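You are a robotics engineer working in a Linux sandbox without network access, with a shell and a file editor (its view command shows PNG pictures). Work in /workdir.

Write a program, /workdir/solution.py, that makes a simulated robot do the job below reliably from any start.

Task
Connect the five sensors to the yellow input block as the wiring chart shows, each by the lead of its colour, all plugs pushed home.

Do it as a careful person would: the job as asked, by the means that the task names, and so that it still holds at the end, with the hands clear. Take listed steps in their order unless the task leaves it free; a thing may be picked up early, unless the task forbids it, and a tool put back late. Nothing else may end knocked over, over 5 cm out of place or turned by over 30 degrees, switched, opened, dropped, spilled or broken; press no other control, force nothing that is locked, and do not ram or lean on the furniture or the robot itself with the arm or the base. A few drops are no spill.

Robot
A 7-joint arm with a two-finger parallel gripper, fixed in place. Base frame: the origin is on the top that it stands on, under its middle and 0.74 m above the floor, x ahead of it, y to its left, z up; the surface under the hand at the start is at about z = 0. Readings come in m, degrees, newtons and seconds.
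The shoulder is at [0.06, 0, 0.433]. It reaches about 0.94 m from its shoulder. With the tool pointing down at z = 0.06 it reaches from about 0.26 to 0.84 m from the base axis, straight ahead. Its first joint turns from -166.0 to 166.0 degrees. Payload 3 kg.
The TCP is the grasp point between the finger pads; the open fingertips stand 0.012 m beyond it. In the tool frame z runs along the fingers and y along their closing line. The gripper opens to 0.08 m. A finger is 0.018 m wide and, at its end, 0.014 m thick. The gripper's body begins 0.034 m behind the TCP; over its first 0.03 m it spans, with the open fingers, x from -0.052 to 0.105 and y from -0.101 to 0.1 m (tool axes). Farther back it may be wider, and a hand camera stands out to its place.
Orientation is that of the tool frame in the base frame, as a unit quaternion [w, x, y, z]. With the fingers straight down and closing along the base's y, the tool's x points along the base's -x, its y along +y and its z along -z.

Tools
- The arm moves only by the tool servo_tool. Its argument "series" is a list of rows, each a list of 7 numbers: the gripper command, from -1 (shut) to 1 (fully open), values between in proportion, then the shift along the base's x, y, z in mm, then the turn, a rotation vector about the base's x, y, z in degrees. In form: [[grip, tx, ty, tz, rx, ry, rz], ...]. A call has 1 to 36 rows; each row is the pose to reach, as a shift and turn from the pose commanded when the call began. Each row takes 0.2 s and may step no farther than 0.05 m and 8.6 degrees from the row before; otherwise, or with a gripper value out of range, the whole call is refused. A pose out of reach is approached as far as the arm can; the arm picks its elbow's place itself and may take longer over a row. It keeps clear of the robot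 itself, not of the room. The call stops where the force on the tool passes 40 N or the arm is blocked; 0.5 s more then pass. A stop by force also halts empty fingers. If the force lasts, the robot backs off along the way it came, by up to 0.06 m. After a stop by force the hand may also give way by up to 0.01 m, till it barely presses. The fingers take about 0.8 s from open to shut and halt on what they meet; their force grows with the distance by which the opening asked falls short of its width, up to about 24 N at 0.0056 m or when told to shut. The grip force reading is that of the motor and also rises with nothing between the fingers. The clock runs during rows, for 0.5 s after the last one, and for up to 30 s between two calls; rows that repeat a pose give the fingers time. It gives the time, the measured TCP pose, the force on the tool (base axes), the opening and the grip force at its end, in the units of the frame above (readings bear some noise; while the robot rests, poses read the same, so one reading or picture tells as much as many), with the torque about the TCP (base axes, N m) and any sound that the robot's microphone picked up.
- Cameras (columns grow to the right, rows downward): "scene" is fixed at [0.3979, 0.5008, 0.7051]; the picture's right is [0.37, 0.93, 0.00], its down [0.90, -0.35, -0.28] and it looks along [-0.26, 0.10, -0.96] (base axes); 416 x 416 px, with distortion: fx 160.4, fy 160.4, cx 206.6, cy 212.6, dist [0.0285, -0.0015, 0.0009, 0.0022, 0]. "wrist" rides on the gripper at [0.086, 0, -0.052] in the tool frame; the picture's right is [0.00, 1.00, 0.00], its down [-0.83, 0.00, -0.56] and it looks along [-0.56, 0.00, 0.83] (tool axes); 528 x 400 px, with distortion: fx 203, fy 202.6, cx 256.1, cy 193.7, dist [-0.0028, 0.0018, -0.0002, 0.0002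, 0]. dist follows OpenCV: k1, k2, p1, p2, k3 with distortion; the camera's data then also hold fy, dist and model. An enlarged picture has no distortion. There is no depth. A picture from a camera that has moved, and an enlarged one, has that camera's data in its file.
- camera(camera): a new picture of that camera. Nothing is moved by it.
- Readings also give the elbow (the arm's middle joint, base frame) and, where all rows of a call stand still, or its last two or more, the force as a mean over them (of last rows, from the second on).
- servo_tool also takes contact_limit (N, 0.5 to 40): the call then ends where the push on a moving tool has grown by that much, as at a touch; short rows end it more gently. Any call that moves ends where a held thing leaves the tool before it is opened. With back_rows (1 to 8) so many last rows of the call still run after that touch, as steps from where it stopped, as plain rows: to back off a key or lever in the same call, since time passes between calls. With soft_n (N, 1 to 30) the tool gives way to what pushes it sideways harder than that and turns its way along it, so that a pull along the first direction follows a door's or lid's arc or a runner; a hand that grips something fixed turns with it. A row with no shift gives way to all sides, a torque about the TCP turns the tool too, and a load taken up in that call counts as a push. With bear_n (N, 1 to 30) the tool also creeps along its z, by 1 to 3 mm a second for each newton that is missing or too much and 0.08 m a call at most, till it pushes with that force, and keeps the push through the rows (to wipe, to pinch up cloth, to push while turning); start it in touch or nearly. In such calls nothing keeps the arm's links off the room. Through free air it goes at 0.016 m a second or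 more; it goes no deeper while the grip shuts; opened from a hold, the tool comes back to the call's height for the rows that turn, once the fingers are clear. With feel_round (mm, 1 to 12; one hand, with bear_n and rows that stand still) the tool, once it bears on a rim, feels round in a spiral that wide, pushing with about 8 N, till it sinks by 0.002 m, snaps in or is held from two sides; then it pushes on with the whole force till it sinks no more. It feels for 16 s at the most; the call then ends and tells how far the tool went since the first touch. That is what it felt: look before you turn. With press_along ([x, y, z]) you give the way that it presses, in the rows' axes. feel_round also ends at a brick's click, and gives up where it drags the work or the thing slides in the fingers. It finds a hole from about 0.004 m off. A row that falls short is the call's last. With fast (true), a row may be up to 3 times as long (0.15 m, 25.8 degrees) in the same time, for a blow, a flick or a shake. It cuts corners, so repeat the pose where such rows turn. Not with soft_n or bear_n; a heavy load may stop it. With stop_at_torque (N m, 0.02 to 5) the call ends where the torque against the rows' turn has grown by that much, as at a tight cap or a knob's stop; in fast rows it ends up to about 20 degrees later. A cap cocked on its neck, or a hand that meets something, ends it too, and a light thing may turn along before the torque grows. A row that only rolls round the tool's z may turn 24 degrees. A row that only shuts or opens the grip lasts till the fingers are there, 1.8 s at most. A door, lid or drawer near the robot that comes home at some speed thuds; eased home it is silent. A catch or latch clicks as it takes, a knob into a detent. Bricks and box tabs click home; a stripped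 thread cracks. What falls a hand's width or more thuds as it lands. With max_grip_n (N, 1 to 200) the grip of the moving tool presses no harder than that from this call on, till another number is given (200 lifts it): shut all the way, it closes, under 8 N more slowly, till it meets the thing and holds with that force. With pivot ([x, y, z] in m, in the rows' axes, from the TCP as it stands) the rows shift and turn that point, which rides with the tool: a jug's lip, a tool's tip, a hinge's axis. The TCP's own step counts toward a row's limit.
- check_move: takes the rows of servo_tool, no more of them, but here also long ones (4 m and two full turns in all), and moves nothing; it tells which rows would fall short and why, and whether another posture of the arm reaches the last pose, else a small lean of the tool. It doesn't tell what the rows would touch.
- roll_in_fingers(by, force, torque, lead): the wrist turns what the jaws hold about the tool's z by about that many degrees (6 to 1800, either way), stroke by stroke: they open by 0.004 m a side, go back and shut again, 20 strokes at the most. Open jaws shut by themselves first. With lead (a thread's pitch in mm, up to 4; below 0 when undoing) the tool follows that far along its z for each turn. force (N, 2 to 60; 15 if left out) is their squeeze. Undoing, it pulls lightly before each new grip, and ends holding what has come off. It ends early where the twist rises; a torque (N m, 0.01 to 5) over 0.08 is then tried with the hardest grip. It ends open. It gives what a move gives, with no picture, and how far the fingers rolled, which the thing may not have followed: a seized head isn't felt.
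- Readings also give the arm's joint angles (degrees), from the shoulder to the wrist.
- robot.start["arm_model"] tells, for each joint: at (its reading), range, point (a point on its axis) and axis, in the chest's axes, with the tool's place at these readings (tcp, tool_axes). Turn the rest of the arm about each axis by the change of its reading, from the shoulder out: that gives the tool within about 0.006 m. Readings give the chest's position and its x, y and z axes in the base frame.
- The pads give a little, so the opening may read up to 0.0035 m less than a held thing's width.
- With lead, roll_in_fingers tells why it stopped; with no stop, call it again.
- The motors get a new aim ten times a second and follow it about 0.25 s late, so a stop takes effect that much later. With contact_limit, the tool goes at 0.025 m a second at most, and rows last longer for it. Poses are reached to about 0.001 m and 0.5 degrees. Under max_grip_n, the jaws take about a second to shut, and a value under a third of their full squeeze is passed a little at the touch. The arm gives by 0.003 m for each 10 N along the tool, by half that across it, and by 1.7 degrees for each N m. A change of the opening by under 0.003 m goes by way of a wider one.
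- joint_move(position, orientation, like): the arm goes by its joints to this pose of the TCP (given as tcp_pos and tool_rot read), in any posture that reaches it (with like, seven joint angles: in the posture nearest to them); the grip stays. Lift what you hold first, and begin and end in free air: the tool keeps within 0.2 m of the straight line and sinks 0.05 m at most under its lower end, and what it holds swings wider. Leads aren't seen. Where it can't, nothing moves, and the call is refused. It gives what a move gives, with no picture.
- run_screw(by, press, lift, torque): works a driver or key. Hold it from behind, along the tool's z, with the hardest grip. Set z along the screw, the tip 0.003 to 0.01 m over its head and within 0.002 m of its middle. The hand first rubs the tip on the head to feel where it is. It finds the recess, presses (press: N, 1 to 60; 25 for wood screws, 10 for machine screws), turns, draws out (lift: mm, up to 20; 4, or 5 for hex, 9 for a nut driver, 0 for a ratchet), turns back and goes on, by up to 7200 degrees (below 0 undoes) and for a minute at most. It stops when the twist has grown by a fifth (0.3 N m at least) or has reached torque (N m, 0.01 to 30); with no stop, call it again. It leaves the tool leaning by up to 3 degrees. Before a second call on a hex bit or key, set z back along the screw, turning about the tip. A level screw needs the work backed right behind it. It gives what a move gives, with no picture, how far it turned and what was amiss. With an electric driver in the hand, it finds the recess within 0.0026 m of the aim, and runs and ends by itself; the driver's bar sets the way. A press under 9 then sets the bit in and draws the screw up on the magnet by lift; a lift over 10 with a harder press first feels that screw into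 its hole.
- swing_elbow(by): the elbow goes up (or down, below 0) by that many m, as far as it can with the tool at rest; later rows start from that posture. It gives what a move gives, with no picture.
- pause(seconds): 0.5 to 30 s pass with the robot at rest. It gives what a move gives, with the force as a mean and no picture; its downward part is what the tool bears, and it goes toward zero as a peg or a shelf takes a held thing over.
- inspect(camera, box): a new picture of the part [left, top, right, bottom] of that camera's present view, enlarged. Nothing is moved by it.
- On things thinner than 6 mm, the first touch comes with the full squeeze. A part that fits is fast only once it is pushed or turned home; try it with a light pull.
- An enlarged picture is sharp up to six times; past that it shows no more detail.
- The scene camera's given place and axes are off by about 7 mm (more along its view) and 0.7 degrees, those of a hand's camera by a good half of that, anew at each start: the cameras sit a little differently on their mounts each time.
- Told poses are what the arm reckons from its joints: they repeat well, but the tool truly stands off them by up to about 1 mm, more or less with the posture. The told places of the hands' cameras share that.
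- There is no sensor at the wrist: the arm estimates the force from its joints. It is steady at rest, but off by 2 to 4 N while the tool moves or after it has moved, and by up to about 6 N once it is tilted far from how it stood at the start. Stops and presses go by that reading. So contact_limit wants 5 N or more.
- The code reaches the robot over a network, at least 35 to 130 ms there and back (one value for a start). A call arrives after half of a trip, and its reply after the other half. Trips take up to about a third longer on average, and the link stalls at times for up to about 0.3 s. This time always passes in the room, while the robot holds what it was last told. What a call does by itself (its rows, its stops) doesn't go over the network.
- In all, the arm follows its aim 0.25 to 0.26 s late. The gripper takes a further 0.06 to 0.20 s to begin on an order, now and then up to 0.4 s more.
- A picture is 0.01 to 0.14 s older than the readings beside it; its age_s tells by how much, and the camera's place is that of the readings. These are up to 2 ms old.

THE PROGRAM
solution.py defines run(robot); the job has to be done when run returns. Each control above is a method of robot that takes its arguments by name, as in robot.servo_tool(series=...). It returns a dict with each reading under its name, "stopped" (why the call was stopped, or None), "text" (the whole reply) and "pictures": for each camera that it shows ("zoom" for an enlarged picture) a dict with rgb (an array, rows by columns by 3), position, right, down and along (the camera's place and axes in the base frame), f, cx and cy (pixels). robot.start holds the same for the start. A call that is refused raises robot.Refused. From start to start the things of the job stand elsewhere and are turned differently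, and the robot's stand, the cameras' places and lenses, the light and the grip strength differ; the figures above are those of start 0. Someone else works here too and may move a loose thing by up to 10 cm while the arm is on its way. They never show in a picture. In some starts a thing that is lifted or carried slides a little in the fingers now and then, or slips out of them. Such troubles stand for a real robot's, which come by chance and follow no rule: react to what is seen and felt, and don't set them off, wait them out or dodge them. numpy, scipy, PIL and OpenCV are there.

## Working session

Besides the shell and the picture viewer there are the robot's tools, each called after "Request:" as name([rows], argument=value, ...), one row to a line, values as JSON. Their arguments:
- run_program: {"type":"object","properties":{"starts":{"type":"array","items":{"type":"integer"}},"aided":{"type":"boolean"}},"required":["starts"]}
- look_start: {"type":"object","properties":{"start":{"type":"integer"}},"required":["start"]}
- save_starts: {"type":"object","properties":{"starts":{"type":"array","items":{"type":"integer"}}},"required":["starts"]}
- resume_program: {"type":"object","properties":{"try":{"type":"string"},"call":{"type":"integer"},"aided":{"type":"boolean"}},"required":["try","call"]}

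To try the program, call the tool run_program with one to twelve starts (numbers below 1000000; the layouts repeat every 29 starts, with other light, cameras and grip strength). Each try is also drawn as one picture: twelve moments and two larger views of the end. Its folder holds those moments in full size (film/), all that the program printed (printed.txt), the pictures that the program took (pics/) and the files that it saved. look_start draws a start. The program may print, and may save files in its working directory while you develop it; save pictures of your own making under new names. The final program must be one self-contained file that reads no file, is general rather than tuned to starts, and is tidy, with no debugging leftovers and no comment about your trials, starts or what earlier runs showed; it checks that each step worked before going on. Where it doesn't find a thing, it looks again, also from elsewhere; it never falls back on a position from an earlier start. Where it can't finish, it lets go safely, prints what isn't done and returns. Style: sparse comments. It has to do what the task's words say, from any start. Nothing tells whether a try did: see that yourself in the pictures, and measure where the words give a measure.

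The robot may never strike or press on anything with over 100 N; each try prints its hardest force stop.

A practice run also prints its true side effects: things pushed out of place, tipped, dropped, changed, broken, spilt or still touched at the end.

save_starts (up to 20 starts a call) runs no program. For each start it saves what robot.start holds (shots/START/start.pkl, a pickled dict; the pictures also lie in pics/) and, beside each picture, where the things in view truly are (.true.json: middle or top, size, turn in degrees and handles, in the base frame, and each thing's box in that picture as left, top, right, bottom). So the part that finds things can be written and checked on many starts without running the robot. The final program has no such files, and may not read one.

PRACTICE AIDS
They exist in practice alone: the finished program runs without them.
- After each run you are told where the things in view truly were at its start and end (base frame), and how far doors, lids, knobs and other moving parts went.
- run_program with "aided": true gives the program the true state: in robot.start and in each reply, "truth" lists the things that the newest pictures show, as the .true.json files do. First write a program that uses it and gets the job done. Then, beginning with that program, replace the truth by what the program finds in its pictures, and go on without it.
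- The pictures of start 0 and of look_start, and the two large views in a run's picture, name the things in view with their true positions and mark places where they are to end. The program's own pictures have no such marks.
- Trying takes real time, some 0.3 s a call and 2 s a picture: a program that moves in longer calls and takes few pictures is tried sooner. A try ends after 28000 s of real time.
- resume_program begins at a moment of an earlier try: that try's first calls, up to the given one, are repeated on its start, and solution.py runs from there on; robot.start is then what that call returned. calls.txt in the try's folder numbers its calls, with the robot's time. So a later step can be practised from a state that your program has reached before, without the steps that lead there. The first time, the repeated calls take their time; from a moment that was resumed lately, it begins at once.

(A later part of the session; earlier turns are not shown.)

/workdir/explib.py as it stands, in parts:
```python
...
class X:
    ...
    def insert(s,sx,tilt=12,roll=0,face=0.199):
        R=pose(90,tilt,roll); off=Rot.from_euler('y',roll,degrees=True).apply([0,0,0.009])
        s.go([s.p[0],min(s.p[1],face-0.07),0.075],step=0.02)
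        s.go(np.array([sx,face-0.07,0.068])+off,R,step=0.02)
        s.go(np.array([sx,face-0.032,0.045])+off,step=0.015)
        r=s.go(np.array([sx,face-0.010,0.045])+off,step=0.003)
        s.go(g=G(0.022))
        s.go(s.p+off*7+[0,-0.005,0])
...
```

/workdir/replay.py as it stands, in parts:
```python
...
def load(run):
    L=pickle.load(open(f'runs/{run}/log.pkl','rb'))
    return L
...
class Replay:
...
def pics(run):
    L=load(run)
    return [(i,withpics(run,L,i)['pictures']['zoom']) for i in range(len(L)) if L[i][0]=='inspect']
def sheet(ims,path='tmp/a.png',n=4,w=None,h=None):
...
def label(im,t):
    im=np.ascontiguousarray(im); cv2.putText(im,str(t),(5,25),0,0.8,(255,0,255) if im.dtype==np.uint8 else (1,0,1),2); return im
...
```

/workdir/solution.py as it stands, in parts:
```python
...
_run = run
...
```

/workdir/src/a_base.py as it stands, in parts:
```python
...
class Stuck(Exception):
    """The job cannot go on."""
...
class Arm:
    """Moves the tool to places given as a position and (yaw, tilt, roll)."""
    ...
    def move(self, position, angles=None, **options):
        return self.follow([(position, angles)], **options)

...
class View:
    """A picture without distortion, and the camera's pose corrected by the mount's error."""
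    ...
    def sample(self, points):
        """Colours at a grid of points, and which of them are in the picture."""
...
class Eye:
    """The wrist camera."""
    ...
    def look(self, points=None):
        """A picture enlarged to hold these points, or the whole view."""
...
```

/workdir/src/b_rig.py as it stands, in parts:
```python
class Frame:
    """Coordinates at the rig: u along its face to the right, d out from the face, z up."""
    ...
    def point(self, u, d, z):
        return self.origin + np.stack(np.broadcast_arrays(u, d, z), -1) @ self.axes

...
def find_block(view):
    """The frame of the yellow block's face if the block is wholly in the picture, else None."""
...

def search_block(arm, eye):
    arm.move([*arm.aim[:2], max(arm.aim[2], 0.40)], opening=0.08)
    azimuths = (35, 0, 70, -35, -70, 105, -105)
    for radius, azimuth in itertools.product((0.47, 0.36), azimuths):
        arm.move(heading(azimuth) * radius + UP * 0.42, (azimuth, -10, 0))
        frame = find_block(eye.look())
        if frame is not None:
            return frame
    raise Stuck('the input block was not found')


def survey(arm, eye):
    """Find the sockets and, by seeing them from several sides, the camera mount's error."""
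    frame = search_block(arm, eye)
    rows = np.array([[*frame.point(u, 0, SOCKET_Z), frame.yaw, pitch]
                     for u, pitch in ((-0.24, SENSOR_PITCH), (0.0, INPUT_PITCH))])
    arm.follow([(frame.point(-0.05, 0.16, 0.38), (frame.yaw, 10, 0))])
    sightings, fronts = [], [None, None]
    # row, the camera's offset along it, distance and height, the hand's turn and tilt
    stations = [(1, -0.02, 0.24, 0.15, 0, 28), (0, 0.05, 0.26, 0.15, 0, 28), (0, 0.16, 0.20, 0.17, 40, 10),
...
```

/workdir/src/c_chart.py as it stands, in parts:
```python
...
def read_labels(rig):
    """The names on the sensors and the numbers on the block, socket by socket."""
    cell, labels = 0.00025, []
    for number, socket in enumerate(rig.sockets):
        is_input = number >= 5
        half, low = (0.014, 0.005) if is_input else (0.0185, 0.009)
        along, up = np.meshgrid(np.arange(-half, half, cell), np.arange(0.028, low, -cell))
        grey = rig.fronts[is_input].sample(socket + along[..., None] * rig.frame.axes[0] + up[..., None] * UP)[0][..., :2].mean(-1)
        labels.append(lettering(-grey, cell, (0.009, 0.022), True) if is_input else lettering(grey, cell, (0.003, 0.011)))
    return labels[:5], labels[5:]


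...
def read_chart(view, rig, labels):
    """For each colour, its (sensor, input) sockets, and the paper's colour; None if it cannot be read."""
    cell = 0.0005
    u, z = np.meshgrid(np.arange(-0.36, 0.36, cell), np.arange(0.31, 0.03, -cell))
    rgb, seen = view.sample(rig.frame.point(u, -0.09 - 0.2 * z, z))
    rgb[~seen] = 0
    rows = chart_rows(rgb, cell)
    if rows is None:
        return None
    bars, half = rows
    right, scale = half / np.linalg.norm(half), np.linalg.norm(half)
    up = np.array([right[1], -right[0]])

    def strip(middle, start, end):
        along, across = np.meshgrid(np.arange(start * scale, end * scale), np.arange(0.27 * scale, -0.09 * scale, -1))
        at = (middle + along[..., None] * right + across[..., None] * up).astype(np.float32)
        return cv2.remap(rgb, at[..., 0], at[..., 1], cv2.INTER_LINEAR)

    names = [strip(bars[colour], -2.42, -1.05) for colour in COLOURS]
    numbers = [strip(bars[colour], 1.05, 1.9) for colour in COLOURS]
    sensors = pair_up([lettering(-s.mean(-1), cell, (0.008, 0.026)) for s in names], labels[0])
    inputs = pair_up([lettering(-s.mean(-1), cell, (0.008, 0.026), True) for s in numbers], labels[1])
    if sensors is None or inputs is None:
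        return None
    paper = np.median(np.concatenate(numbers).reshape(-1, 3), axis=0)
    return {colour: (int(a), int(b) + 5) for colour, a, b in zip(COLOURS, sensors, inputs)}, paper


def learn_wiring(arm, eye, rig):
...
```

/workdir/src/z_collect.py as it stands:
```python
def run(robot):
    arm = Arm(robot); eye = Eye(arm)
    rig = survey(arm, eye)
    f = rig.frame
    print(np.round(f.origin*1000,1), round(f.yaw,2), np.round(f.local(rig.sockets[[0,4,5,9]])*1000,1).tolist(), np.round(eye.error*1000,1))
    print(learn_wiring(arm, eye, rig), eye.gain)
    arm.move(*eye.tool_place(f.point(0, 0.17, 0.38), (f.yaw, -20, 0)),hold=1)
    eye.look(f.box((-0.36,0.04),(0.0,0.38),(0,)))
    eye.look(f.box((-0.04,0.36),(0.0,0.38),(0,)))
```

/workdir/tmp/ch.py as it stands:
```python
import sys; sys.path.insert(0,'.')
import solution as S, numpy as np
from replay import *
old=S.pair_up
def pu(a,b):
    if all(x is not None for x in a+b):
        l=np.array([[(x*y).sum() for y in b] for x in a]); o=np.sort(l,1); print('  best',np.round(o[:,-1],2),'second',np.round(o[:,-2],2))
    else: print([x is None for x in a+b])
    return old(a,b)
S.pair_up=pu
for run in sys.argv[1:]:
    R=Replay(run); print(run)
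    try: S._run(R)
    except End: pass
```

Request:
run_program(starts=[2,9,12,16,18,19,23,25])

```text
start 2: the program ran to its end; ended at 25 s after 23 calls; force stops 0; side effects: none; picture: runs/014_start2/film.png
truly, at the start (base frame, m): red lead middle [0.46, 0.39, 0.002]; red plug middle [0.36, 0.448, 0.006], turned 50.0 degrees; red plug middle [0.387, 0.48, 0.006], turned 50.0 degrees; yellow lead middle [0.323, 0.193, 0.002]; blue lead middle [0.541, 0.443, 0.002]; blue plug middle [0.438, 0.496, 0.006], turned 52.0 degrees; blue plug middle [0.464, 0.529, 0.006], turned 52.0 degrees; white lead middle [0.443, 0.304, 0.006]; white plug middle [0.351, 0.368, 0.006], turned -123.0 degrees; white plug middle [0.379, 0.397, 0.006], turned -146.0 degrees; orange lead middle [0.403, 0.265, 0.003]; orange plug middle [0.308, 0.33, 0.006], turned 66.0 degrees
truly, at the end (base frame, m): red lead middle [0.46, 0.39, 0.002]; red plug middle [0.36, 0.448, 0.006], turned 50.0 degrees; red plug middle [0.387, 0.48, 0.006], turned 50.0 degrees; yellow lead middle [0.323, 0.193, 0.002]; yellow plug middle [0.213, 0.227, 0.006], turned 63.0 degrees; yellow plug middle [0.232, 0.264, 0.006], turned 63.0 degrees; blue lead middle [0.541, 0.443, 0.002]; blue plug middle [0.438, 0.496, 0.006], turned 52.0 degrees; blue plug middle [0.464, 0.529, 0.006], turned 52.0 degrees; white lead middle [0.443, 0.304, 0.006]; white plug middle [0.351, 0.368, 0.006], turned -123.0 degrees; white plug middle [0.379, 0.397, 0.006], turned -146.0 degrees; orange lead middle [0.403, 0.265, 0.003]; orange plug middle [0.29, 0.291, 0.006], turned 62.0 degrees; orange plug middle [0.308, 0.33, 0.006], turned 66.0 degrees; wiring chart middle [0.155, 0.553,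 0.145], turned 45.0 degrees
[258.7 469.2   0. ] 134.94 [[-220.0, 0.0, 44.7], [-39.9, -0.2, 44.7], [39.9, 0.2, 45.0], [179.8, 0.0, 45.0]] [ 2.5 -0.1  1.8 -1.3  5.4 -0.7]
{'red': (0, 6), 'orange': (4, 8), 'yellow': (1, 7), 'blue': (2, 9), 'white': (3, 5)} [1.0251589 0.997206  0.978723 ]

start 9: the program ran to its end; ended at 29 s after 23 calls; force stops 0; side effects: none; picture: runs/014_start9/film.png
truly, at the start (base frame, m): red lead middle [0.611, -0.012, 0.002]; red plug middle [0.578, 0.099, 0.006], turned 6.0 degrees; red plug middle [0.62, 0.104, 0.006], turned 6.0 degrees; yellow lead middle [0.339, -0.007, 0.002]; yellow plug middle [0.357, 0.107, 0.006], turned 1.0 degrees; blue lead middle [0.689, -0.011, 0.002]; blue plug middle [0.653, 0.099, 0.006], turned 8.0 degrees; blue plug middle [0.695, 0.104, 0.006], turned 8.0 degrees; white lead middle [0.543, 0.014, 0.002]; white plug middle [0.496, 0.12, 0.006], turned 13.0 degrees; white plug middle [0.537, 0.13, 0.006], turned 13.0 degrees; orange lead middle [0.463, 0.004, 0.002]; orange plug middle [0.402, 0.102, 0.006], turned 21.0 degrees; orange plug middle [0.441, 0.118, 0.006], turned 21.0 degrees
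truly, at the end (base frame, m): red lead middle [0.611, -0.012, 0.002]; red plug middle [0.578, 0.099, 0.006], turned 6.0 degrees; red plug middle [0.62, 0.104, 0.006], turned 6.0 degrees; yellow lead middle [0.339, -0.007, 0.002]; yellow plug middle [0.315, 0.106, 0.006], turned 1.0 degrees; yellow plug middle [0.357, 0.107, 0.006], turned 1.0 degrees; blue lead middle [0.689, -0.011, 0.002]; blue plug middle [0.653, 0.099, 0.006], turned 8.0 degrees; blue plug middle [0.695, 0.104, 0.006], turned 8.0 degrees; white lead middle [0.543, 0.014, 0.002]; white plug middle [0.496, 0.12, 0.006], turned 13.0 degrees; white plug middle [0.537, 0.13, 0.006], turned 13.0 degrees; orange lead middle [0.463, 0.004, 0.002]; orange plug middle [0.402, 0.102, 0.006], turned 21.0 degrees; orange plug middle [0.441, 0.118, 0.006], turned 21.0 degrees; wiring chart middle [0.5, 0.332, 0.145], turned 0.0 degrees
[516.2 199.8   0. ] 90.14 [[-220.0, 0.1, 44.6], [-40.0, -0.2, 44.6], [40.0, 0.2, 44.9], [180.0, 0.1, 44.9]] [-3.5 -0.6  1.2 -5.4  3.8 -0.9]
{'red': (0, 6), 'orange': (4, 8), 'yellow': (1, 7), 'blue': (2, 9), 'white': (3, 5)} [0.97398233 1.0010278  1.0263631 ]

start 12: the program ran to its end; ended at 24 s after 23 calls; force stops 0; side effects: none; picture: runs/014_start12/film.png
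truly, at the start (base frame, m): red lead middle [0.546, 0.012, 0.002]; red plug middle [0.519, 0.124, 0.006], turned 3.0 degrees; red plug middle [0.561, 0.127, 0.006], turned 3.0 degrees; yellow lead middle [0.204, -0.008, 0.002]; yellow plug middle [0.234, 0.103, 0.006], turned -26.0 degrees; yellow plug middle [0.272, 0.085, 0.006], turned -26.0 degrees; blue lead middle [0.606, 0.02, 0.002]; blue plug middle [0.599, 0.136, 0.006], turned -7.0 degrees; blue plug middle [0.64, 0.131, 0.006], turned -7.0 degrees; white lead middle [0.496, -0.021, 0.004]; white plug middle [0.439, 0.084, 0.006], turned 20.0 degrees; white plug middle [0.489, 0.093, 0.006], turned 15.0 degrees; orange lead middle [0.409, 0.011, 0.002]; orange plug middle [0.353, 0.112, 0.006], turned 13.0 degrees; orange plug middle [0.398, 0.126, 0.006], turned 19.0 degrees; wiring chart middle [0.45, 0.332, 0.145], turned 0.0 degrees
truly, at the end (base frame, m): red lead middle [0.546, 0.012, 0.002]; red plug middle [0.519, 0.124, 0.006], turned 3.0 degrees; red plug middle [0.561, 0.127, 0.006], turned 3.0 degrees; yellow lead middle [0.204, -0.008, 0.002]; yellow plug middle [0.234, 0.103, 0.006], turned -26.0 degrees; yellow plug middle [0.272, 0.085, 0.006], turned -26.0 degrees; blue lead middle [0.606, 0.02, 0.002]; blue plug middle [0.599, 0.136, 0.006], turned -7.0 degrees; blue plug middle [0.64, 0.131, 0.006], turned -7.0 degrees; white lead middle [0.496, -0.021, 0.004]; white plug middle [0.439, 0.084, 0.006], turned 20.0 degrees; white plug middle [0.489, 0.093, 0.006], turned 15.0 degrees; orange lead middle [0.409, 0.011, 0.002]; orange plug middle [0.353, 0.112, 0.006], turned 13.0 degrees; orange plug middle [0.398, 0.126, 0.006], turned 19.0 degrees; wiring chart middle [0.45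, 0.332, 0.145], turned 0.0 degrees
[465.7 198.8   0. ] 89.96 [[-220.1, -0.1, 45.1], [-40.1, 0.2, 45.1], [40.1, -0.2, 45.1], [180.0, -0.1, 45.1]] [-0.7 -2.1  7.3 -5.6  0.9 -7.9]
{'red': (0, 6), 'orange': (4, 8), 'yellow': (1, 7), 'blue': (2, 9), 'white': (3, 5)} [0.95229006 0.98997813 1.0640829 ]

start 16: the program ran to its end; ended at 25 s after 23 calls; force stops 0; side effects: none; picture: runs/014_start16/film.png
truly, at the start (base frame, m): red lead middle [0.429, 0.384, 0.003]; red plug middle [0.349, 0.469, 0.006], turned 36.0 degrees; red plug middle [0.38, 0.488, 0.006], turned 32.0 degrees; yellow lead middle [0.359, 0.154, 0.001]; yellow plug middle [0.278, 0.237, 0.007], turned 33.0 degrees; yellow plug middle [0.316, 0.261, 0.006], turned 33.0 degrees; blue lead middle [0.556, 0.509, 0.002]; blue plug middle [0.445, 0.541, 0.006], turned 64.0 degrees; blue plug middle [0.464, 0.579, 0.006], turned 64.0 degrees; white lead middle [0.414, 0.338, 0.003]; white plug middle [0.308, 0.389, 0.006], turned 60.0 degrees; white plug middle [0.33, 0.413, 0.006], turned 54.0 degrees; orange lead middle [0.265, 0.241, 0.002]; orange plug middle [0.196, 0.334, 0.006], turned 26.0 degrees; orange plug middle [0.234, 0.352, 0.006], turned 26.0 degrees; wiring chart middle [0.155, 0.553, 0.145], turned 45.0 degrees
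truly, at the end (base frame, m): red lead middle [0.429, 0.384, 0.003]; red plug middle [0.349, 0.469, 0.006], turned 36.0 degrees; red plug middle [0.38, 0.488, 0.006], turned 32.0 degrees; yellow lead middle [0.359, 0.154, 0.001]; yellow plug middle [0.278, 0.237, 0.007], turned 33.0 degrees; yellow plug middle [0.316, 0.261, 0.006], turned 33.0 degrees; blue lead middle [0.556, 0.509, 0.002]; blue plug middle [0.445, 0.541, 0.006], turned 64.0 degrees; blue plug middle [0.464, 0.579, 0.006], turned 64.0 degrees; white lead middle [0.414, 0.338, 0.003]; white plug middle [0.308, 0.389, 0.006], turned 60.0 degrees; white plug middle [0.33, 0.413, 0.006], turned 54.0 degrees; orange lead middle [0.265, 0.241, 0.002]; orange plug middle [0.196, 0.334, 0.006], turned 26.0 degrees; orange plug middle [0.234, 0.352, 0.006], turned 26.0 degrees; wiring chart middle [0.155, 0.553, 0.145], turned 45.0 degrees
[258.6 471.7   0. ] 135.01 [[-220.0, -0.0, 45.0], [-40.0, -0.0, 45.0], [40.0, 0.0, 45.1], [179.9, -0.0, 45.1]] [-1.4  0.6  8.3  1.2 -4.   3.4]
{'red': (0, 6), 'orange': (4, 8), 'yellow': (1, 7), 'blue': (2, 9), 'white': (3, 5)} [0.973347  1.0021651 1.025875 ]

start 18: the program ran to its end; ended at 39 s after 35 calls; force stops 0; side effects: none; picture: runs/014_start18/film.png
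truly, at the start (base frame, m): red lead middle [0.566, 0.015, 0.002]; red plug middle [0.559, 0.13, 0.006], turned -7.0 degrees; red plug middle [0.601, 0.125, 0.006], turned -7.0 degrees; yellow lead middle [0.372, -0.025, 0.003]; yellow plug middle [0.31, 0.077, 0.006], turned 22.0 degrees; yellow plug middle [0.346, 0.082, 0.006], turned 26.0 degrees; blue lead middle [0.71, -0.001, 0.002]; blue plug middle [0.652, 0.099, 0.006], turned 20.0 degrees; blue plug middle [0.692, 0.113, 0.006], turned 20.0 degrees; white lead middle [0.45, 0.007, 0.005]; white plug middle [0.476, 0.125, 0.006], turned -21.0 degrees; white plug middle [0.505, 0.101, 0.006], turned -14.0 degrees; orange lead middle [0.389, 0.025, 0.006]; orange plug middle [0.387, 0.132, 0.007], turned -173.0 degrees; orange plug middle [0.421, 0.136, 0.006], turned 159.0 degrees
truly, at the end (base frame, m): red lead middle [0.566, 0.015, 0.002]; red plug middle [0.559, 0.13, 0.006], turned -7.0 degrees; red plug middle [0.601, 0.125, 0.006], turned -7.0 degrees; yellow lead middle [0.372, -0.025, 0.003]; yellow plug middle [0.31, 0.077, 0.006], turned 22.0 degrees; yellow plug middle [0.346, 0.082, 0.006], turned 26.0 degrees; blue lead middle [0.71, -0.001, 0.002]; blue plug middle [0.652, 0.099, 0.006], turned 20.0 degrees; blue plug middle [0.692, 0.113, 0.006], turned 20.0 degrees; white lead middle [0.45, 0.007, 0.005]; white plug middle [0.476, 0.125, 0.006], turned -21.0 degrees; white plug middle [0.505, 0.101, 0.006], turned -14.0 degrees; orange lead middle [0.389, 0.025, 0.006]; orange plug middle [0.387, 0.132, 0.007], turned -173.0 degrees; orange plug middle [0.421, 0.136, 0.006], turned 159.0 degrees; wiring chart middle [0.507, 0.334, 0.145], turned 1.0 degrees
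[514.5 200.6   0. ] 89.95 [[-220.1, 0.1, 44.7], [-40.1, -0.3, 44.7], [40.1, 0.3, 45.0], [180.0, 0.1, 45.0]] [ 1.6  1.2 -2.3 -1.  -8.7  7.9]
{'red': (0, 6), 'orange': (4, 8), 'yellow': (1, 7), 'blue': (2, 9), 'white': (3, 5)} [0.9261006 1.0068376 1.0787545]

start 19: the program ran to its end; ended at 26 s after 23 calls; force stops 0; side effects: none; picture: runs/014_start19/film.png
truly, at the start (base frame, m): red lead middle [0.53, -0.025, 0.005]; red plug middle [0.492, 0.078, 0.007], turned -155.0 degrees; red plug middle [0.525, 0.09, 0.006], turned 180.0 degrees; yellow lead middle [0.348, -0.011, 0.004]; yellow plug middle [0.263, 0.068, 0.006], turned 31.0 degrees; yellow plug middle [0.298, 0.093, 0.006], turned 39.0 degrees; blue lead middle [0.614, 0.011, 0.002]; blue plug middle [0.619, 0.126, 0.006], turned -13.0 degrees; blue plug middle [0.66, 0.117, 0.006], turned -13.0 degrees; white lead middle [0.456, 0.013, 0.002]; white plug middle [0.428, 0.126, 0.006], turned 3.0 degrees; white plug middle [0.47, 0.128, 0.006], turned 3.0 degrees; orange lead middle [0.347, -0.03, 0.005]; orange plug middle [0.355, 0.085, 0.007], turned -15.0 degrees; orange plug middle [0.397, 0.074, 0.006], turned -13.0 degrees
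truly, at the end (base frame, m): red lead middle [0.53, -0.025, 0.005]; red plug middle [0.492, 0.078, 0.007], turned -155.0 degrees; red plug middle [0.525, 0.09, 0.006], turned 180.0 degrees; yellow lead middle [0.348, -0.011, 0.004]; yellow plug middle [0.263, 0.068, 0.006], turned 31.0 degrees; yellow plug middle [0.298, 0.093, 0.006], turned 39.0 degrees; blue lead middle [0.614, 0.011, 0.002]; blue plug middle [0.619, 0.126, 0.006], turned -13.0 degrees; blue plug middle [0.66, 0.117, 0.006], turned -13.0 degrees; white lead middle [0.456, 0.013, 0.002]; white plug middle [0.428, 0.126, 0.006], turned 3.0 degrees; white plug middle [0.47, 0.128, 0.006], turned 3.0 degrees; orange lead middle [0.347, -0.03, 0.005]; orange plug middle [0.355, 0.085, 0.007], turned -15.0 degrees; orange plug middle [0.397, 0.074, 0.006], turned -13.0 degrees; wiring chart middle [0.45, 0.332, 0.145], turned 0.0 degrees
[465.5 200.8   0. ] 89.95 [[-220.0, -0.0, 44.8], [-40.0, 0.2, 44.8], [40.0, -0.2, 44.8], [179.9, -0.0, 44.8]] [-4.   0.1  8.9 -1.5  3.7 -0.2]
{'red': (0, 6), 'orange': (4, 8), 'yellow': (1, 7), 'blue': (2, 9), 'white': (3, 5)} [0.9335754  0.99054277 1.0877821 ]

start 23: the program ran to its end; ended at 27 s after 23 calls; force stops 0; side effects: none; picture: runs/014_start23/film.png
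truly, at the start (base frame, m): red lead middle [0.607, -0.027, 0.002]; red plug middle [0.577, 0.085, 0.006], turned 4.0 degrees; red plug middle [0.619, 0.088, 0.006], turned 4.0 degrees; yellow lead middle [0.224, 0.039, 0.002]; blue lead middle [0.789, 0.116, 0.002]; blue plug middle [0.755, 0.226, 0.006], turned 7.0 degrees; blue plug middle [0.797, 0.231, 0.006], turned 7.0 degrees; white lead middle [0.479, -0.03, 0.002]; white plug middle [0.495, 0.085, 0.006], turned -19.0 degrees; white plug middle [0.535, 0.071, 0.006], turned -19.0 degrees; orange lead middle [0.419, 0.016, 0.002]; orange plug middle [0.415, 0.132, 0.006], turned -9.0 degrees; orange plug middle [0.456, 0.125, 0.006], turned -9.0 degrees; wiring chart middle [0.5, 0.332, 0.145], turned 0.0 degrees
truly, at the end (base frame, m): red lead middle [0.607, -0.027, 0.002]; red plug middle [0.577, 0.085, 0.006], turned 4.0 degrees; red plug middle [0.619, 0.088, 0.006], turned 4.0 degrees; yellow lead middle [0.224, 0.039, 0.002]; yellow plug middle [0.264, 0.147, 0.006], turned -31.0 degrees; yellow plug middle [0.3, 0.126, 0.006], turned -31.0 degrees; blue lead middle [0.789, 0.116, 0.002]; blue plug middle [0.755, 0.226, 0.006], turned 7.0 degrees; blue plug middle [0.797, 0.231, 0.006], turned 7.0 degrees; white lead middle [0.479, -0.03, 0.002]; white plug middle [0.495, 0.085, 0.006], turned -19.0 degrees; white plug middle [0.535, 0.071, 0.006], turned -19.0 degrees; orange lead middle [0.419, 0.016, 0.002]; orange plug middle [0.415, 0.132, 0.006], turned -9.0 degrees; orange plug middle [0.456, 0.125, 0.006], turned -9.0 degrees; wiring chart middle [0.5, 0.332, 0.145], turned 0.0 degrees
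[513.1 200.6   0. ] 89.95 [[-219.8, -0.0, 45.0], [-40.0, 0.1, 45.0], [40.0, -0.1, 45.1], [180.1, -0.0, 45.1]] [  0.7   2.4   6.4 -10.6  11.8   0.3]
{'red': (0, 6), 'orange': (4, 8), 'yellow': (1, 7), 'blue': (2, 9), 'white': (3, 5)} [0.9858258 0.9924273 1.0225037]

start 25: the program ran to its end; ended at 26 s after 23 calls; force stops 1, the hardest at 46 N; side effects: none; picture: runs/014_start25/film.png
truly, at the start (base frame, m): red lead middle [0.533, -0.08, 0.002]; red plug middle [0.561, 0.033, 0.006], turned -25.0 degrees; red plug middle [0.6, 0.015, 0.006], turned -25.0 degrees; yellow lead middle [0.295, -0.117, 0.002]; yellow plug middle [0.315, -0.003, 0.006], turned -21.0 degrees; yellow plug middle [0.354, -0.018, 0.006], turned -21.0 degrees; blue lead middle [0.647, -0.055, 0.002]; blue plug middle [0.691, 0.052, 0.006], turned -33.0 degrees; blue plug middle [0.726, 0.029, 0.006], turned -33.0 degrees; white lead middle [0.456, -0.116, 0.003]; white plug middle [0.483, -0.004, 0.006], turned -19.0 degrees; white plug middle [0.514, -0.016, 0.006], turned -22.0 degrees; orange lead middle [0.411, -0.09, 0.004]; orange plug middle [0.397, 0.022, 0.006], turned 1.0 degrees; orange plug middle [0.431, 0.024, 0.006], turned -1.0 degrees; wiring chart middle [0.485, 0.232, 0.145], turned 1.0 degrees
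truly, at the end (base frame, m): red lead middle [0.533, -0.08, 0.002]; red plug middle [0.561, 0.033, 0.006], turned -25.0 degrees; red plug middle [0.6, 0.015, 0.006], turned -25.0 degrees; yellow lead middle [0.295, -0.117, 0.002]; yellow plug middle [0.315, -0.003, 0.006], turned -21.0 degrees; yellow plug middle [0.354, -0.018, 0.006], turned -21.0 degrees; blue lead middle [0.647, -0.055, 0.002]; blue plug middle [0.691, 0.052, 0.006], turned -33.0 degrees; blue plug middle [0.726, 0.029, 0.006], turned -33.0 degrees; white lead middle [0.456, -0.116, 0.003]; white plug middle [0.483, -0.004, 0.006], turned -19.0 degrees; white plug middle [0.514, -0.016, 0.006], turned -22.0 degrees; orange lead middle [0.411, -0.09, 0.004]; orange plug middle [0.397, 0.022, 0.006], turned 1.0 degrees; orange plug middle [0.431, 0.024, 0.006], turned -1.0 degrees; wiring chart middle [0.485, 0.232, 0.145], turned 1.0 degrees
[515.5  99.8   0. ] 89.94 [[-220.2, -0.1, 44.9], [-40.2, 0.2, 44.9], [40.2, -0.2, 45.3], [180.1, -0.1, 45.3]] [-2.  -3.2  2.5  3.4 -9.5  0.2]
{'red': (0, 6), 'orange': (4, 8), 'yellow': (1, 7), 'blue': (2, 9), 'white': (3, 5)} [1.0301988  0.9983388  0.97309446]
```

```bash
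cd /workdir && cat > calls.py <<'E'
import sys,numpy as np
from replay import load
L=load(sys.argv[1]); a,b=(int(sys.argv[2]),int(sys.argv[3])) if len(sys.argv)>3 else (0,100000)
skip=('time','tcp_pos','tool_rot','contact_f','wrist_t','opening','grip_f','joint','elbow','chest','mean f','stops so')
for i,(n,kw,r,t) in enumerate(L):
    if not a<=i<=b: continue
    if isinstance(r,str): print(i,n,'REFUSED',r[:200]); continue
    if 'tcp_pos' in r:
        ex=[l[:200] for l in r['text'].split('\n') if not l.startswith(skip)] if i else ''
        print(i,n[:5],r['time'],np.round(np.array(r['tcp_pos'])*1000,1).tolist(),'F',r['contact_force'],'o',r['opening'],np.round(r['joint angles']).astype(int).tolist(),ex or '')
    elif n=='check_move' and 'would fall short' in r: print(i,n,r['text'][:200])
E
python3 calls.py 014_start25; python3 calls.py 014_start18 0 20; python3 - <<'E'
from replay import *
ims=[label(p['rgb'][::-1,::-1],i) for i,p in pics('014_start18')[:7]]
ims+=[cv2.imread('runs/014_start25/film.png')[:400,:1280,::-1][:,k*320:(k+1)*320].copy() for k in range(3)]
sheet(ims,w=396,h=300,n=5)
E
```

```text
0 start 0.0 [509.2, -39.3, 315.5] F [0.0, 0.0, 0.0] o 0.08 [16, -7, -21, 145, -4, 41, -2] 
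1 servo 1.0 [509.3, -38.9, 401.0] F [1.3, 1.4, -1.5] o 0.08 [15, -16, -20, 139, -6, 55, 0] 
2 servo 3.2 [411.7, 201.3, 416.1] F [1.5, -1.4, 0.5] o 0.08 [31, -19, -1, 140, 0, 67, 2] ['stopped in row 8: the force on the tool passed its limit at 46 N (the readings are from after the stop); the commanded pose is now the measured one']
4 servo 6.0 [578.4, -60.6, 379.8] F [2.5, 1.5, -0.6] o 0.08 [25, 0, -35, 127, 12, 55, -106] 
5 servo 8.0 [608.4, -40.3, 143.7] F [0.8, -0.9, -2.7] o 0.08 [11, 35, -21, 118, 57, 50, -143] 
7 servo 10.0 [437.2, -61.3, 144.3] F [1.5, -0.3, -2.2] o 0.08 [11, 18, -24, 148, 61, 40, -158] 
9 servo 12.3 [485.6, -29.6, 133.5] F [1.8, -0.5, -0.9] o 0.08 [23, 23, -23, 143, 40, 27, -166] 
11 servo 14.8 [439.1, 41.0, 147.7] F [2.9, 0.1, -0.7] o 0.08 [50, 18, -34, 155, 45, 13, -100] 
13 servo 16.7 [553.4, -4.4, 140.9] F [2.9, -1.8, 0.1] o 0.08 [37, 30, -32, 135, 60, 23, -92] 
15 servo 19.0 [627.6, 55.4, 138.0] F [4.8, 0.4, -1.4] o 0.08 [39, 39, -31, 120, 38, 32, -109] 
17 servo 21.1 [673.5, -13.6, 133.2] F [2.1, 1.7, -0.8] o 0.08 [18, 43, -22, 105, 34, 45, -150] 
19 servo 23.4 [517.2, -0.6, 347.0] F [0.2, -1.9, -1.0] o 0.08 [16, -5, -27, 139, 38, 59, -124] 
21 servo 25.9 [516.7, -7.7, 302.0] F [3.6, 1.4, 0.1] o 0.08 [14, -3, -10, 143, -30, 44, -63] 
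0 start 0.0 [460.1, -256.5, 329.7] F [0.0, 0.0, 0.0] o 0.08 [-33, -4, 0, 140, 0, 44, -33] 
1 servo 0.9 [459.8, -255.7, 399.9] F [0.4, -0.3, -1.6] o 0.08 [-32, -10, 0, 135, 0, 55, -32] 
2 servo 4.0 [384.6, 270.3, 419.6] F [0.2, -1.8, 0.1] o 0.08 [-1, -19, 38, 135, 12, 72, -6] 
4 servo 7.0 [576.5, 37.1, 379.9] F [0.2, -0.7, -1.1] o 0.08 [-7, -2, 9, 129, 13, 53, -96] 
5 servo 8.9 [608.0, 57.7, 145.8] F [0.2, -1.1, 0.0] o 0.08 [-15, 32, 17, 123, 38, 32, -124] 
7 servo 11.4 [438.0, 45.9, 145.8] F [-0.3, -1.1, -0.7] o 0.08 [-26, 17, 28, 152, 60, 24, -146] 
9 servo 13.5 [487.3, 75.6, 134.6] F [0.8, -2.1, -1.5] o 0.08 [-5, 21, 13, 144, 11, 20, -133] 
11 servo 15.8 [438.7, 145.1, 148.8] F [-0.4, -0.6, -0.2] o 0.08 [32, 15, -8, 154, 11, 11, -62] 
13 servo 17.5 [551.2, 95.8, 141.0] F [1.1, -1.1, 0.7] o 0.08 [18, 25, -4, 138, 30, 11, -59] 
15 servo 19.6 [626.5, 157.8, 138.4] F [-0.6, -1.5, 0.5] o 0.08 [23, 35, -7, 117, 8, 28, -80] 
17 servo 21.4 [671.6, 88.4, 134.4] F [1.0, -1.6, -0.3] o 0.08 [0, 40, 7, 106, 7, 39, -125] 
19 servo 23.6 [516.0, 102.2, 348.3] F [-0.4, 0.0, -0.7] o 0.08 [-13, -6, 16, 141, 48, 54, -120] 
```

View /workdir/tmp/a.png

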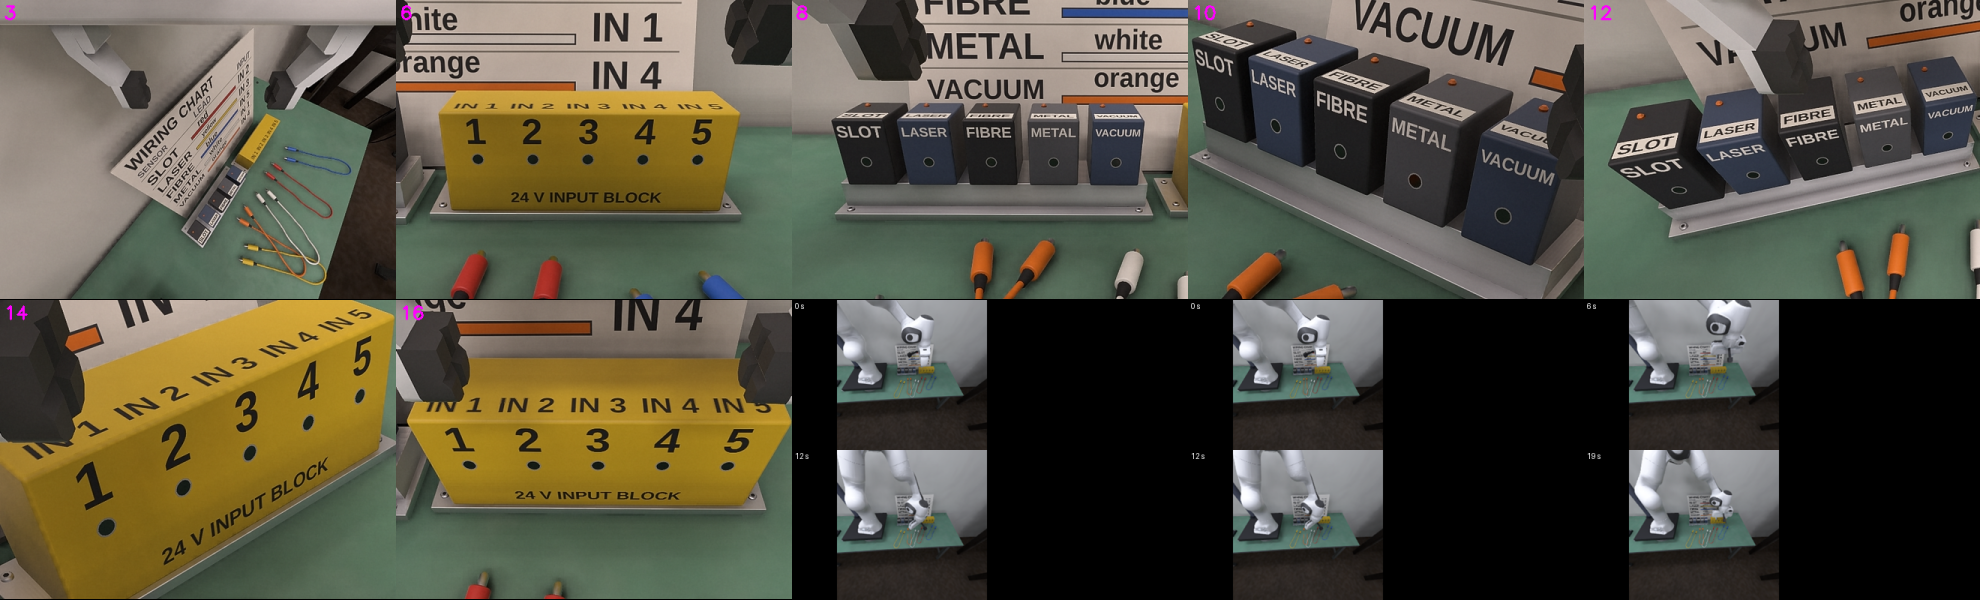

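```bash
cd /workdir && python3 tmp/ch.py 014_start18 014_start9 014_start12 014_start25 014_start2 014_start16 014_start19 014_start23 2>&1 | grep -v "^\[[0-9]\|^{"; python3 - <<'E'
from replay import *
ims=[label(p['rgb'][::-1,::-1],i) for i,p in pics('014_start18') if i>19]
sheet(ims[:7:3],n=3)
E
```

```text
014_start18
  best [0.98 0.1  0.98 0.96 0.93] second [ 0.32 -0.01  0.11  0.17  0.34]
  best [0.96 0.97 0.98 0.96 0.98] second [ 0.56 -0.    0.54  0.39  0.33]
  best [0.97 0.08 0.97 0.94 0.93] second [ 0.35 -0.03  0.16  0.14  0.33]
  best [0.97 0.98 0.96 0.99 0.98] second [0.55 0.01 0.59 0.41 0.31]
  best [0.99 0.94 0.99 0.98 0.96] second [0.32 0.08 0.16 0.15 0.31]
  best [0.96 0.98 0.95 0.95 0.96] second [0.55 0.02 0.56 0.37 0.31]
014_start9
  best [0.97 0.88 0.95 0.93 0.93] second [0.36 0.11 0.12 0.17 0.35]
  best [0.98 0.98 0.97 0.94 0.99] second [0.56 0.05 0.56 0.36 0.29]
014_start12
  best [0.93 0.77 0.91 0.88 0.87] second [0.32 0.13 0.08 0.15 0.34]
  best [0.96 0.98 0.96 0.97 0.98] second [0.55 0.07 0.54 0.37 0.26]
014_start25
  best [0.97 0.94 0.95 0.95 0.96] second [0.34 0.11 0.17 0.15 0.33]
  best [0.98 0.97 0.97 0.95 0.98] second [0.57 0.03 0.56 0.37 0.35]
014_start2
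  best [0.98 0.93 0.98 0.96 0.96] second [0.33 0.1  0.13 0.17 0.34]
  best [0.98 0.97 0.95 0.96 0.98] second [ 0.55 -0.    0.54  0.36  0.3 ]
014_start16
  best [0.99 0.92 0.96 0.92 0.95] second [0.3  0.1  0.12 0.15 0.33]
  best [0.97 0.97 0.95 0.95 0.97] second [0.55 0.04 0.55 0.35 0.32]
014_start19
  best [0.97 0.88 0.95 0.94 0.93] second [0.34 0.12 0.13 0.17 0.35]
  best [0.95 0.98 0.97 0.96 0.98] second [0.57 0.02 0.56 0.38 0.28]
014_start23
  best [0.98 0.96 0.97 0.96 0.95] second [0.3  0.1  0.16 0.15 0.34]
  best [0.95 0.97 0.95 0.95 0.98] second [0.54 0.01 0.51 0.37 0.31]
```

View /workdir/tmp/a.png

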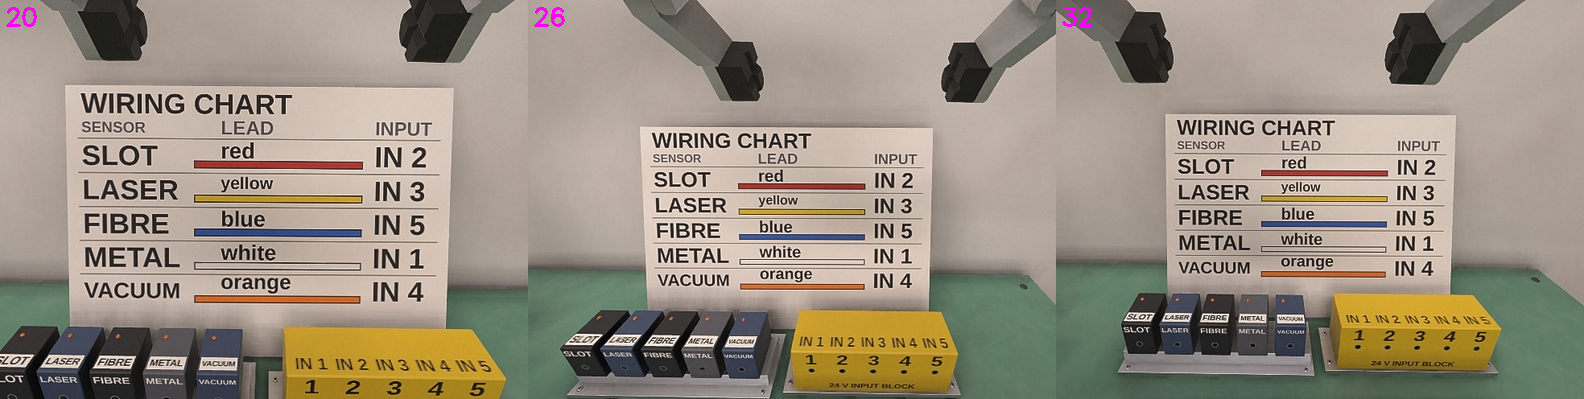

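```bash
cd /workdir && cat > tmp/ch2.py <<'E'
import sys; sys.path.insert(0,'.')
import solution as S, numpy as np
from replay import *
old=S.lettering; ims=[]
def le(ink,cell,h,last=False):
    o=old(ink,cell,h,last)
    if not last:
        a=(ink-ink.min())/np.ptp(ink); b=cv2.resize((o-o.min())/np.ptp(o),(160,40))
        im=np.zeros((125,260),'f4'); im[:a.shape[0],:a.shape[1]]=a; im[-42:-2,:160]=b; ims.append(im)
    return o
S.lettering=le
for run in sys.argv[1:]:
    R=Replay(run,21)
    try: S._run(R)
    except End: pass
sheet(ims,n=5)
E
python3 tmp/ch2.py 014_start18 014_start12 >/dev/null
```

```text
(no output)
```

View /workdir/tmp/a.png

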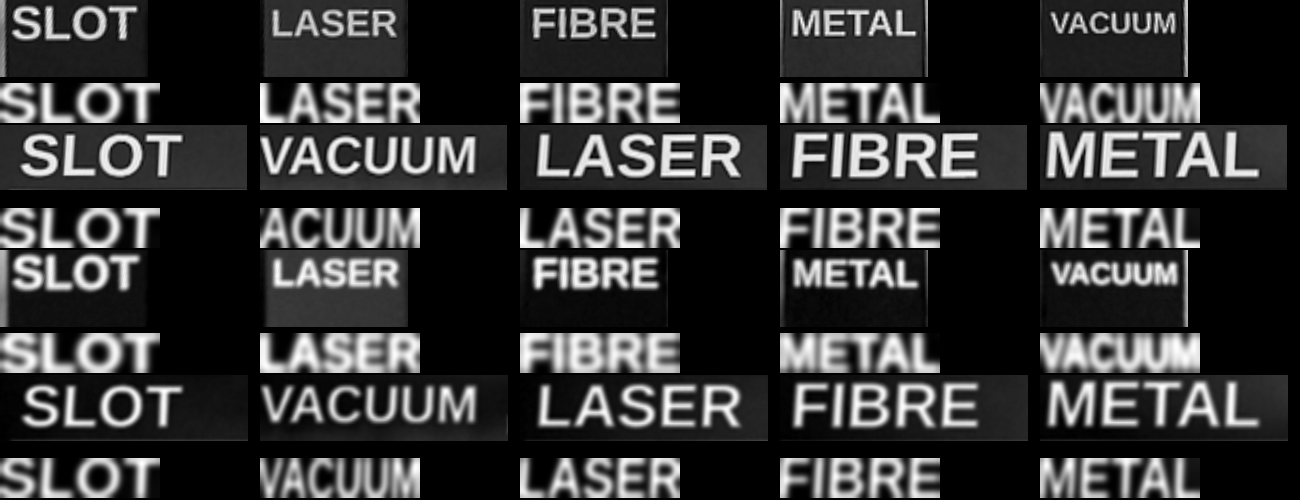

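```bash
cd /workdir && python3 - <<'E'
s=open('src/c_chart.py').read()
s=s.replace("np.arange(0.028, low, -cell)","np.arange(0.0305, low, -cell)").replace("strip(bars[colour], -2.42, -1.05)","strip(bars[colour], -2.6, -1.05)").replace("np.arange(0.27 * scale, -0.09 * scale, -1)","np.arange(0.29 * scale, -0.10 * scale, -1)")
open('src/c_chart.py','w').write(s)
E
cat src/a_base.py src/b_rig.py src/c_chart.py src/z_collect.py src/dev.py > solution.py; python3 tmp/ch.py 014_start18 014_start9 014_start12 014_start25 014_start2 014_start16 014_start19 014_start23 2>&1 | grep best | cut -c1-36 | paste - - ; cat > tmp/tops.py <<'E'
import sys; sys.path.insert(0,'.')
import solution as S, numpy as np, pickle
from replay import *
out={}
for run in ['013_start5','013_start21']+['014_start%d'%k for k in (2,9,12,16,18,19,23,25)]:
    R=Replay(run); arm=S.Arm(R); eye=S.Eye(arm); rig=S.survey(arm,eye); w=S.learn_wiring(arm,eye,rig)
    P=pics(run)[-2:]
    out[run]=dict(origin=rig.frame.origin,yaw=rig.frame.yaw,sockets=rig.sockets,error=eye.error,gain=eye.gain,pics=[p for i,p in P],wiring=w)
pickle.dump(out,open('tmp/tops.pkl','wb'))
ims=[]
for run,o in out.items():
    f=S.Frame(o['origin'],o['yaw']); u,d=np.meshgrid(np.arange(-0.40,0.40,0.0015),np.arange(-0.02,0.42,0.0015))
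    im=np.zeros(u.shape+(3,),'f4')
    for p in o['pics']:
        c,seen=S.View(p,o['error']).sample(f.point(u,d,0.004)); im[seen]=c[seen]*o['gain']
    ims.append(label(im,run[9:]))
sheet(ims,n=4)
E
python3 tmp/tops.py; python3 - <<'E'
s=open('/workdir/src/b_rig.py').read()
a=s.index('def search_block'); b=s.index('def survey')
s=s[:a]+'''def search_block(arm, eye):
    """Look round on the spot, then from nearer the base: the room is not known yet."""
    first = arm.angles[0]
    spot = np.array([*arm.aim[:2], max(arm.aim[2], 0.39)])
    arm.move(spot, opening=0.08, hold=1)
    nearer = np.array([*(spot[:2] * min(1, 0.36 / np.linalg.norm(spot[:2]))), 0.47])
    for position, turn in itertools.product((spot, nearer), (0, 45, 90, 135, -45, -90)):
        if turn or position is nearer:
            arm.move(position, (first + turn, 0, 0), hold=1)
        frame = find_block(eye.look())
        if frame is not None:
            return frame
    raise Stuck('the input block was not found')


'''+s[b:]
open('/workdir/src/b_rig.py','w').write(s)
E
```

```text
  best [0.98 0.96 0.96 0.95 0.96] se	  best [0.96 0.96 0.98 0.97 0.98] se
  best [0.97 0.89 0.96 0.94 0.94] se	  best [0.98 0.96 0.98 0.95 0.98] se
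  best [0.94 0.8  0.91 0.88 0.88] se	  best [0.96 0.97 0.96 0.97 0.98] se
  best [0.98 0.93 0.96 0.92 0.96] se	  best [0.97 0.97 0.97 0.96 0.98] se
  best [0.97 0.92 0.97 0.97 0.97] se	  best [0.98 0.97 0.95 0.96 0.98] se
  best [0.99 0.93 0.97 0.94 0.93] se	  best [0.96 0.98 0.94 0.91 0.97] se
  best [0.97 0.91 0.96 0.93 0.93] se	  best [0.93 0.98 0.97 0.96 0.97] se
  best [0.98 0.96 0.98 0.97 0.96] se	  best [0.95 0.97 0.94 0.95 0.98] se
```

View /workdir/tmp/a.png

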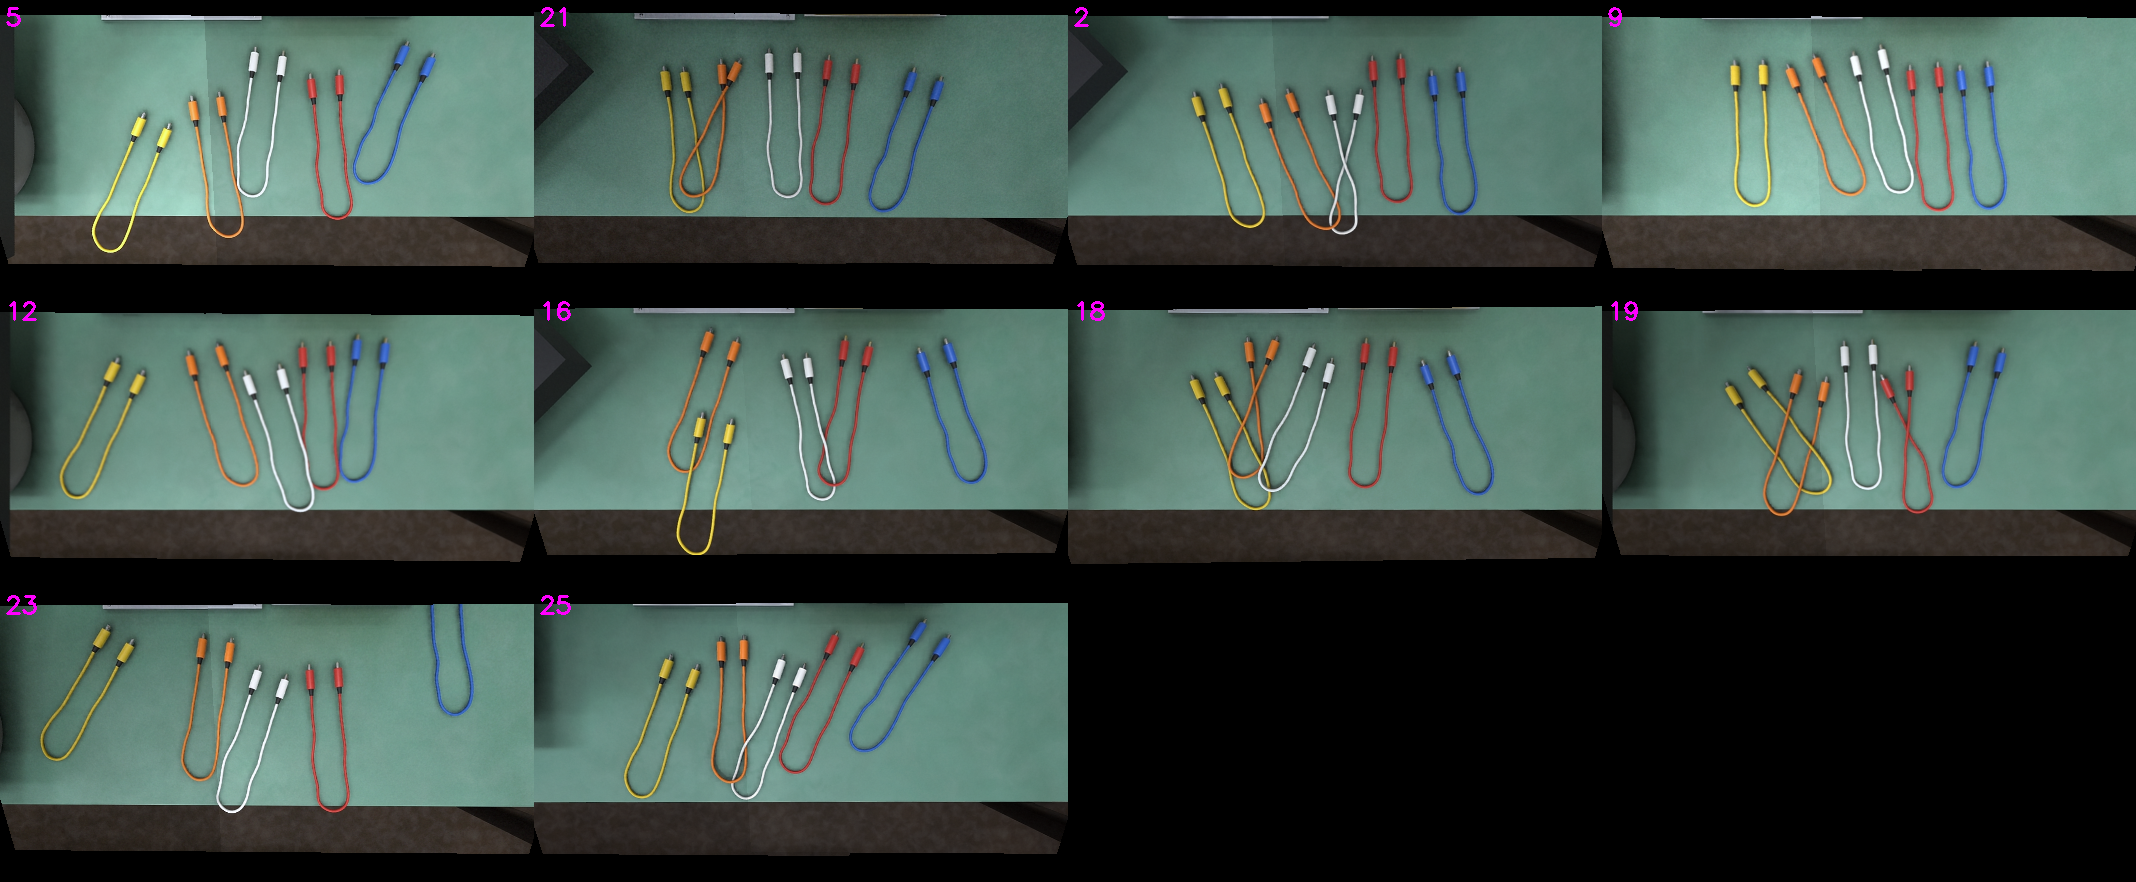

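```bash
cd /workdir && python3 - <<'E'
import solution as S, numpy as np
from replay import *
for run in ['014_start%d'%k for k in (2,9,12,18,23,25)]:
    L=load(run); A=[];b=[]
    for i in range(5,len(L)):
        if L[i][0]=='inspect' and 'tcp_pos' in L[i-1][2]:
            p=L[i][2]['pictures']['zoom']; ax=np.array([p[k] for k in ('right','down','along')])
            A.append(np.hstack([ax.T,np.eye(3)])); b.append(p['position']-np.array(L[i-1][2]['tcp_pos']))
    A=np.vstack(A); b=np.concatenate(b); x=np.linalg.lstsq(A,b,rcond=None)[0]
    print(run,np.round(x*1000,1),np.round((A@x-b).reshape(-1,3).std(0)*1000,2))
E
```

```text
014_start2 [  0.  -42.1 -91.8   0.3  -0.8  -0.5] [0.1  0.08 0.14]
014_start9 [ -0.1 -42.2 -91.4   0.9  -0.7  -0.1] [0.12 0.16 0.1 ]
014_start12 [ -0.1 -42.2 -91.8   0.4  -0.7  -0.5] [0.21 0.08 0.2 ]
014_start18 [ -0.1 -42.5 -91.5  -0.8   1.1  -0.1] [0.18 0.13 0.19]
014_start23 [  0.1 -42.5 -91.6  -1.    0.6  -0.1] [0.18 0.14 0.12]
014_start25 [ -0.1 -41.8 -91.6  -0.1   0.8  -0.6] [0.17 0.16 0.19]
```

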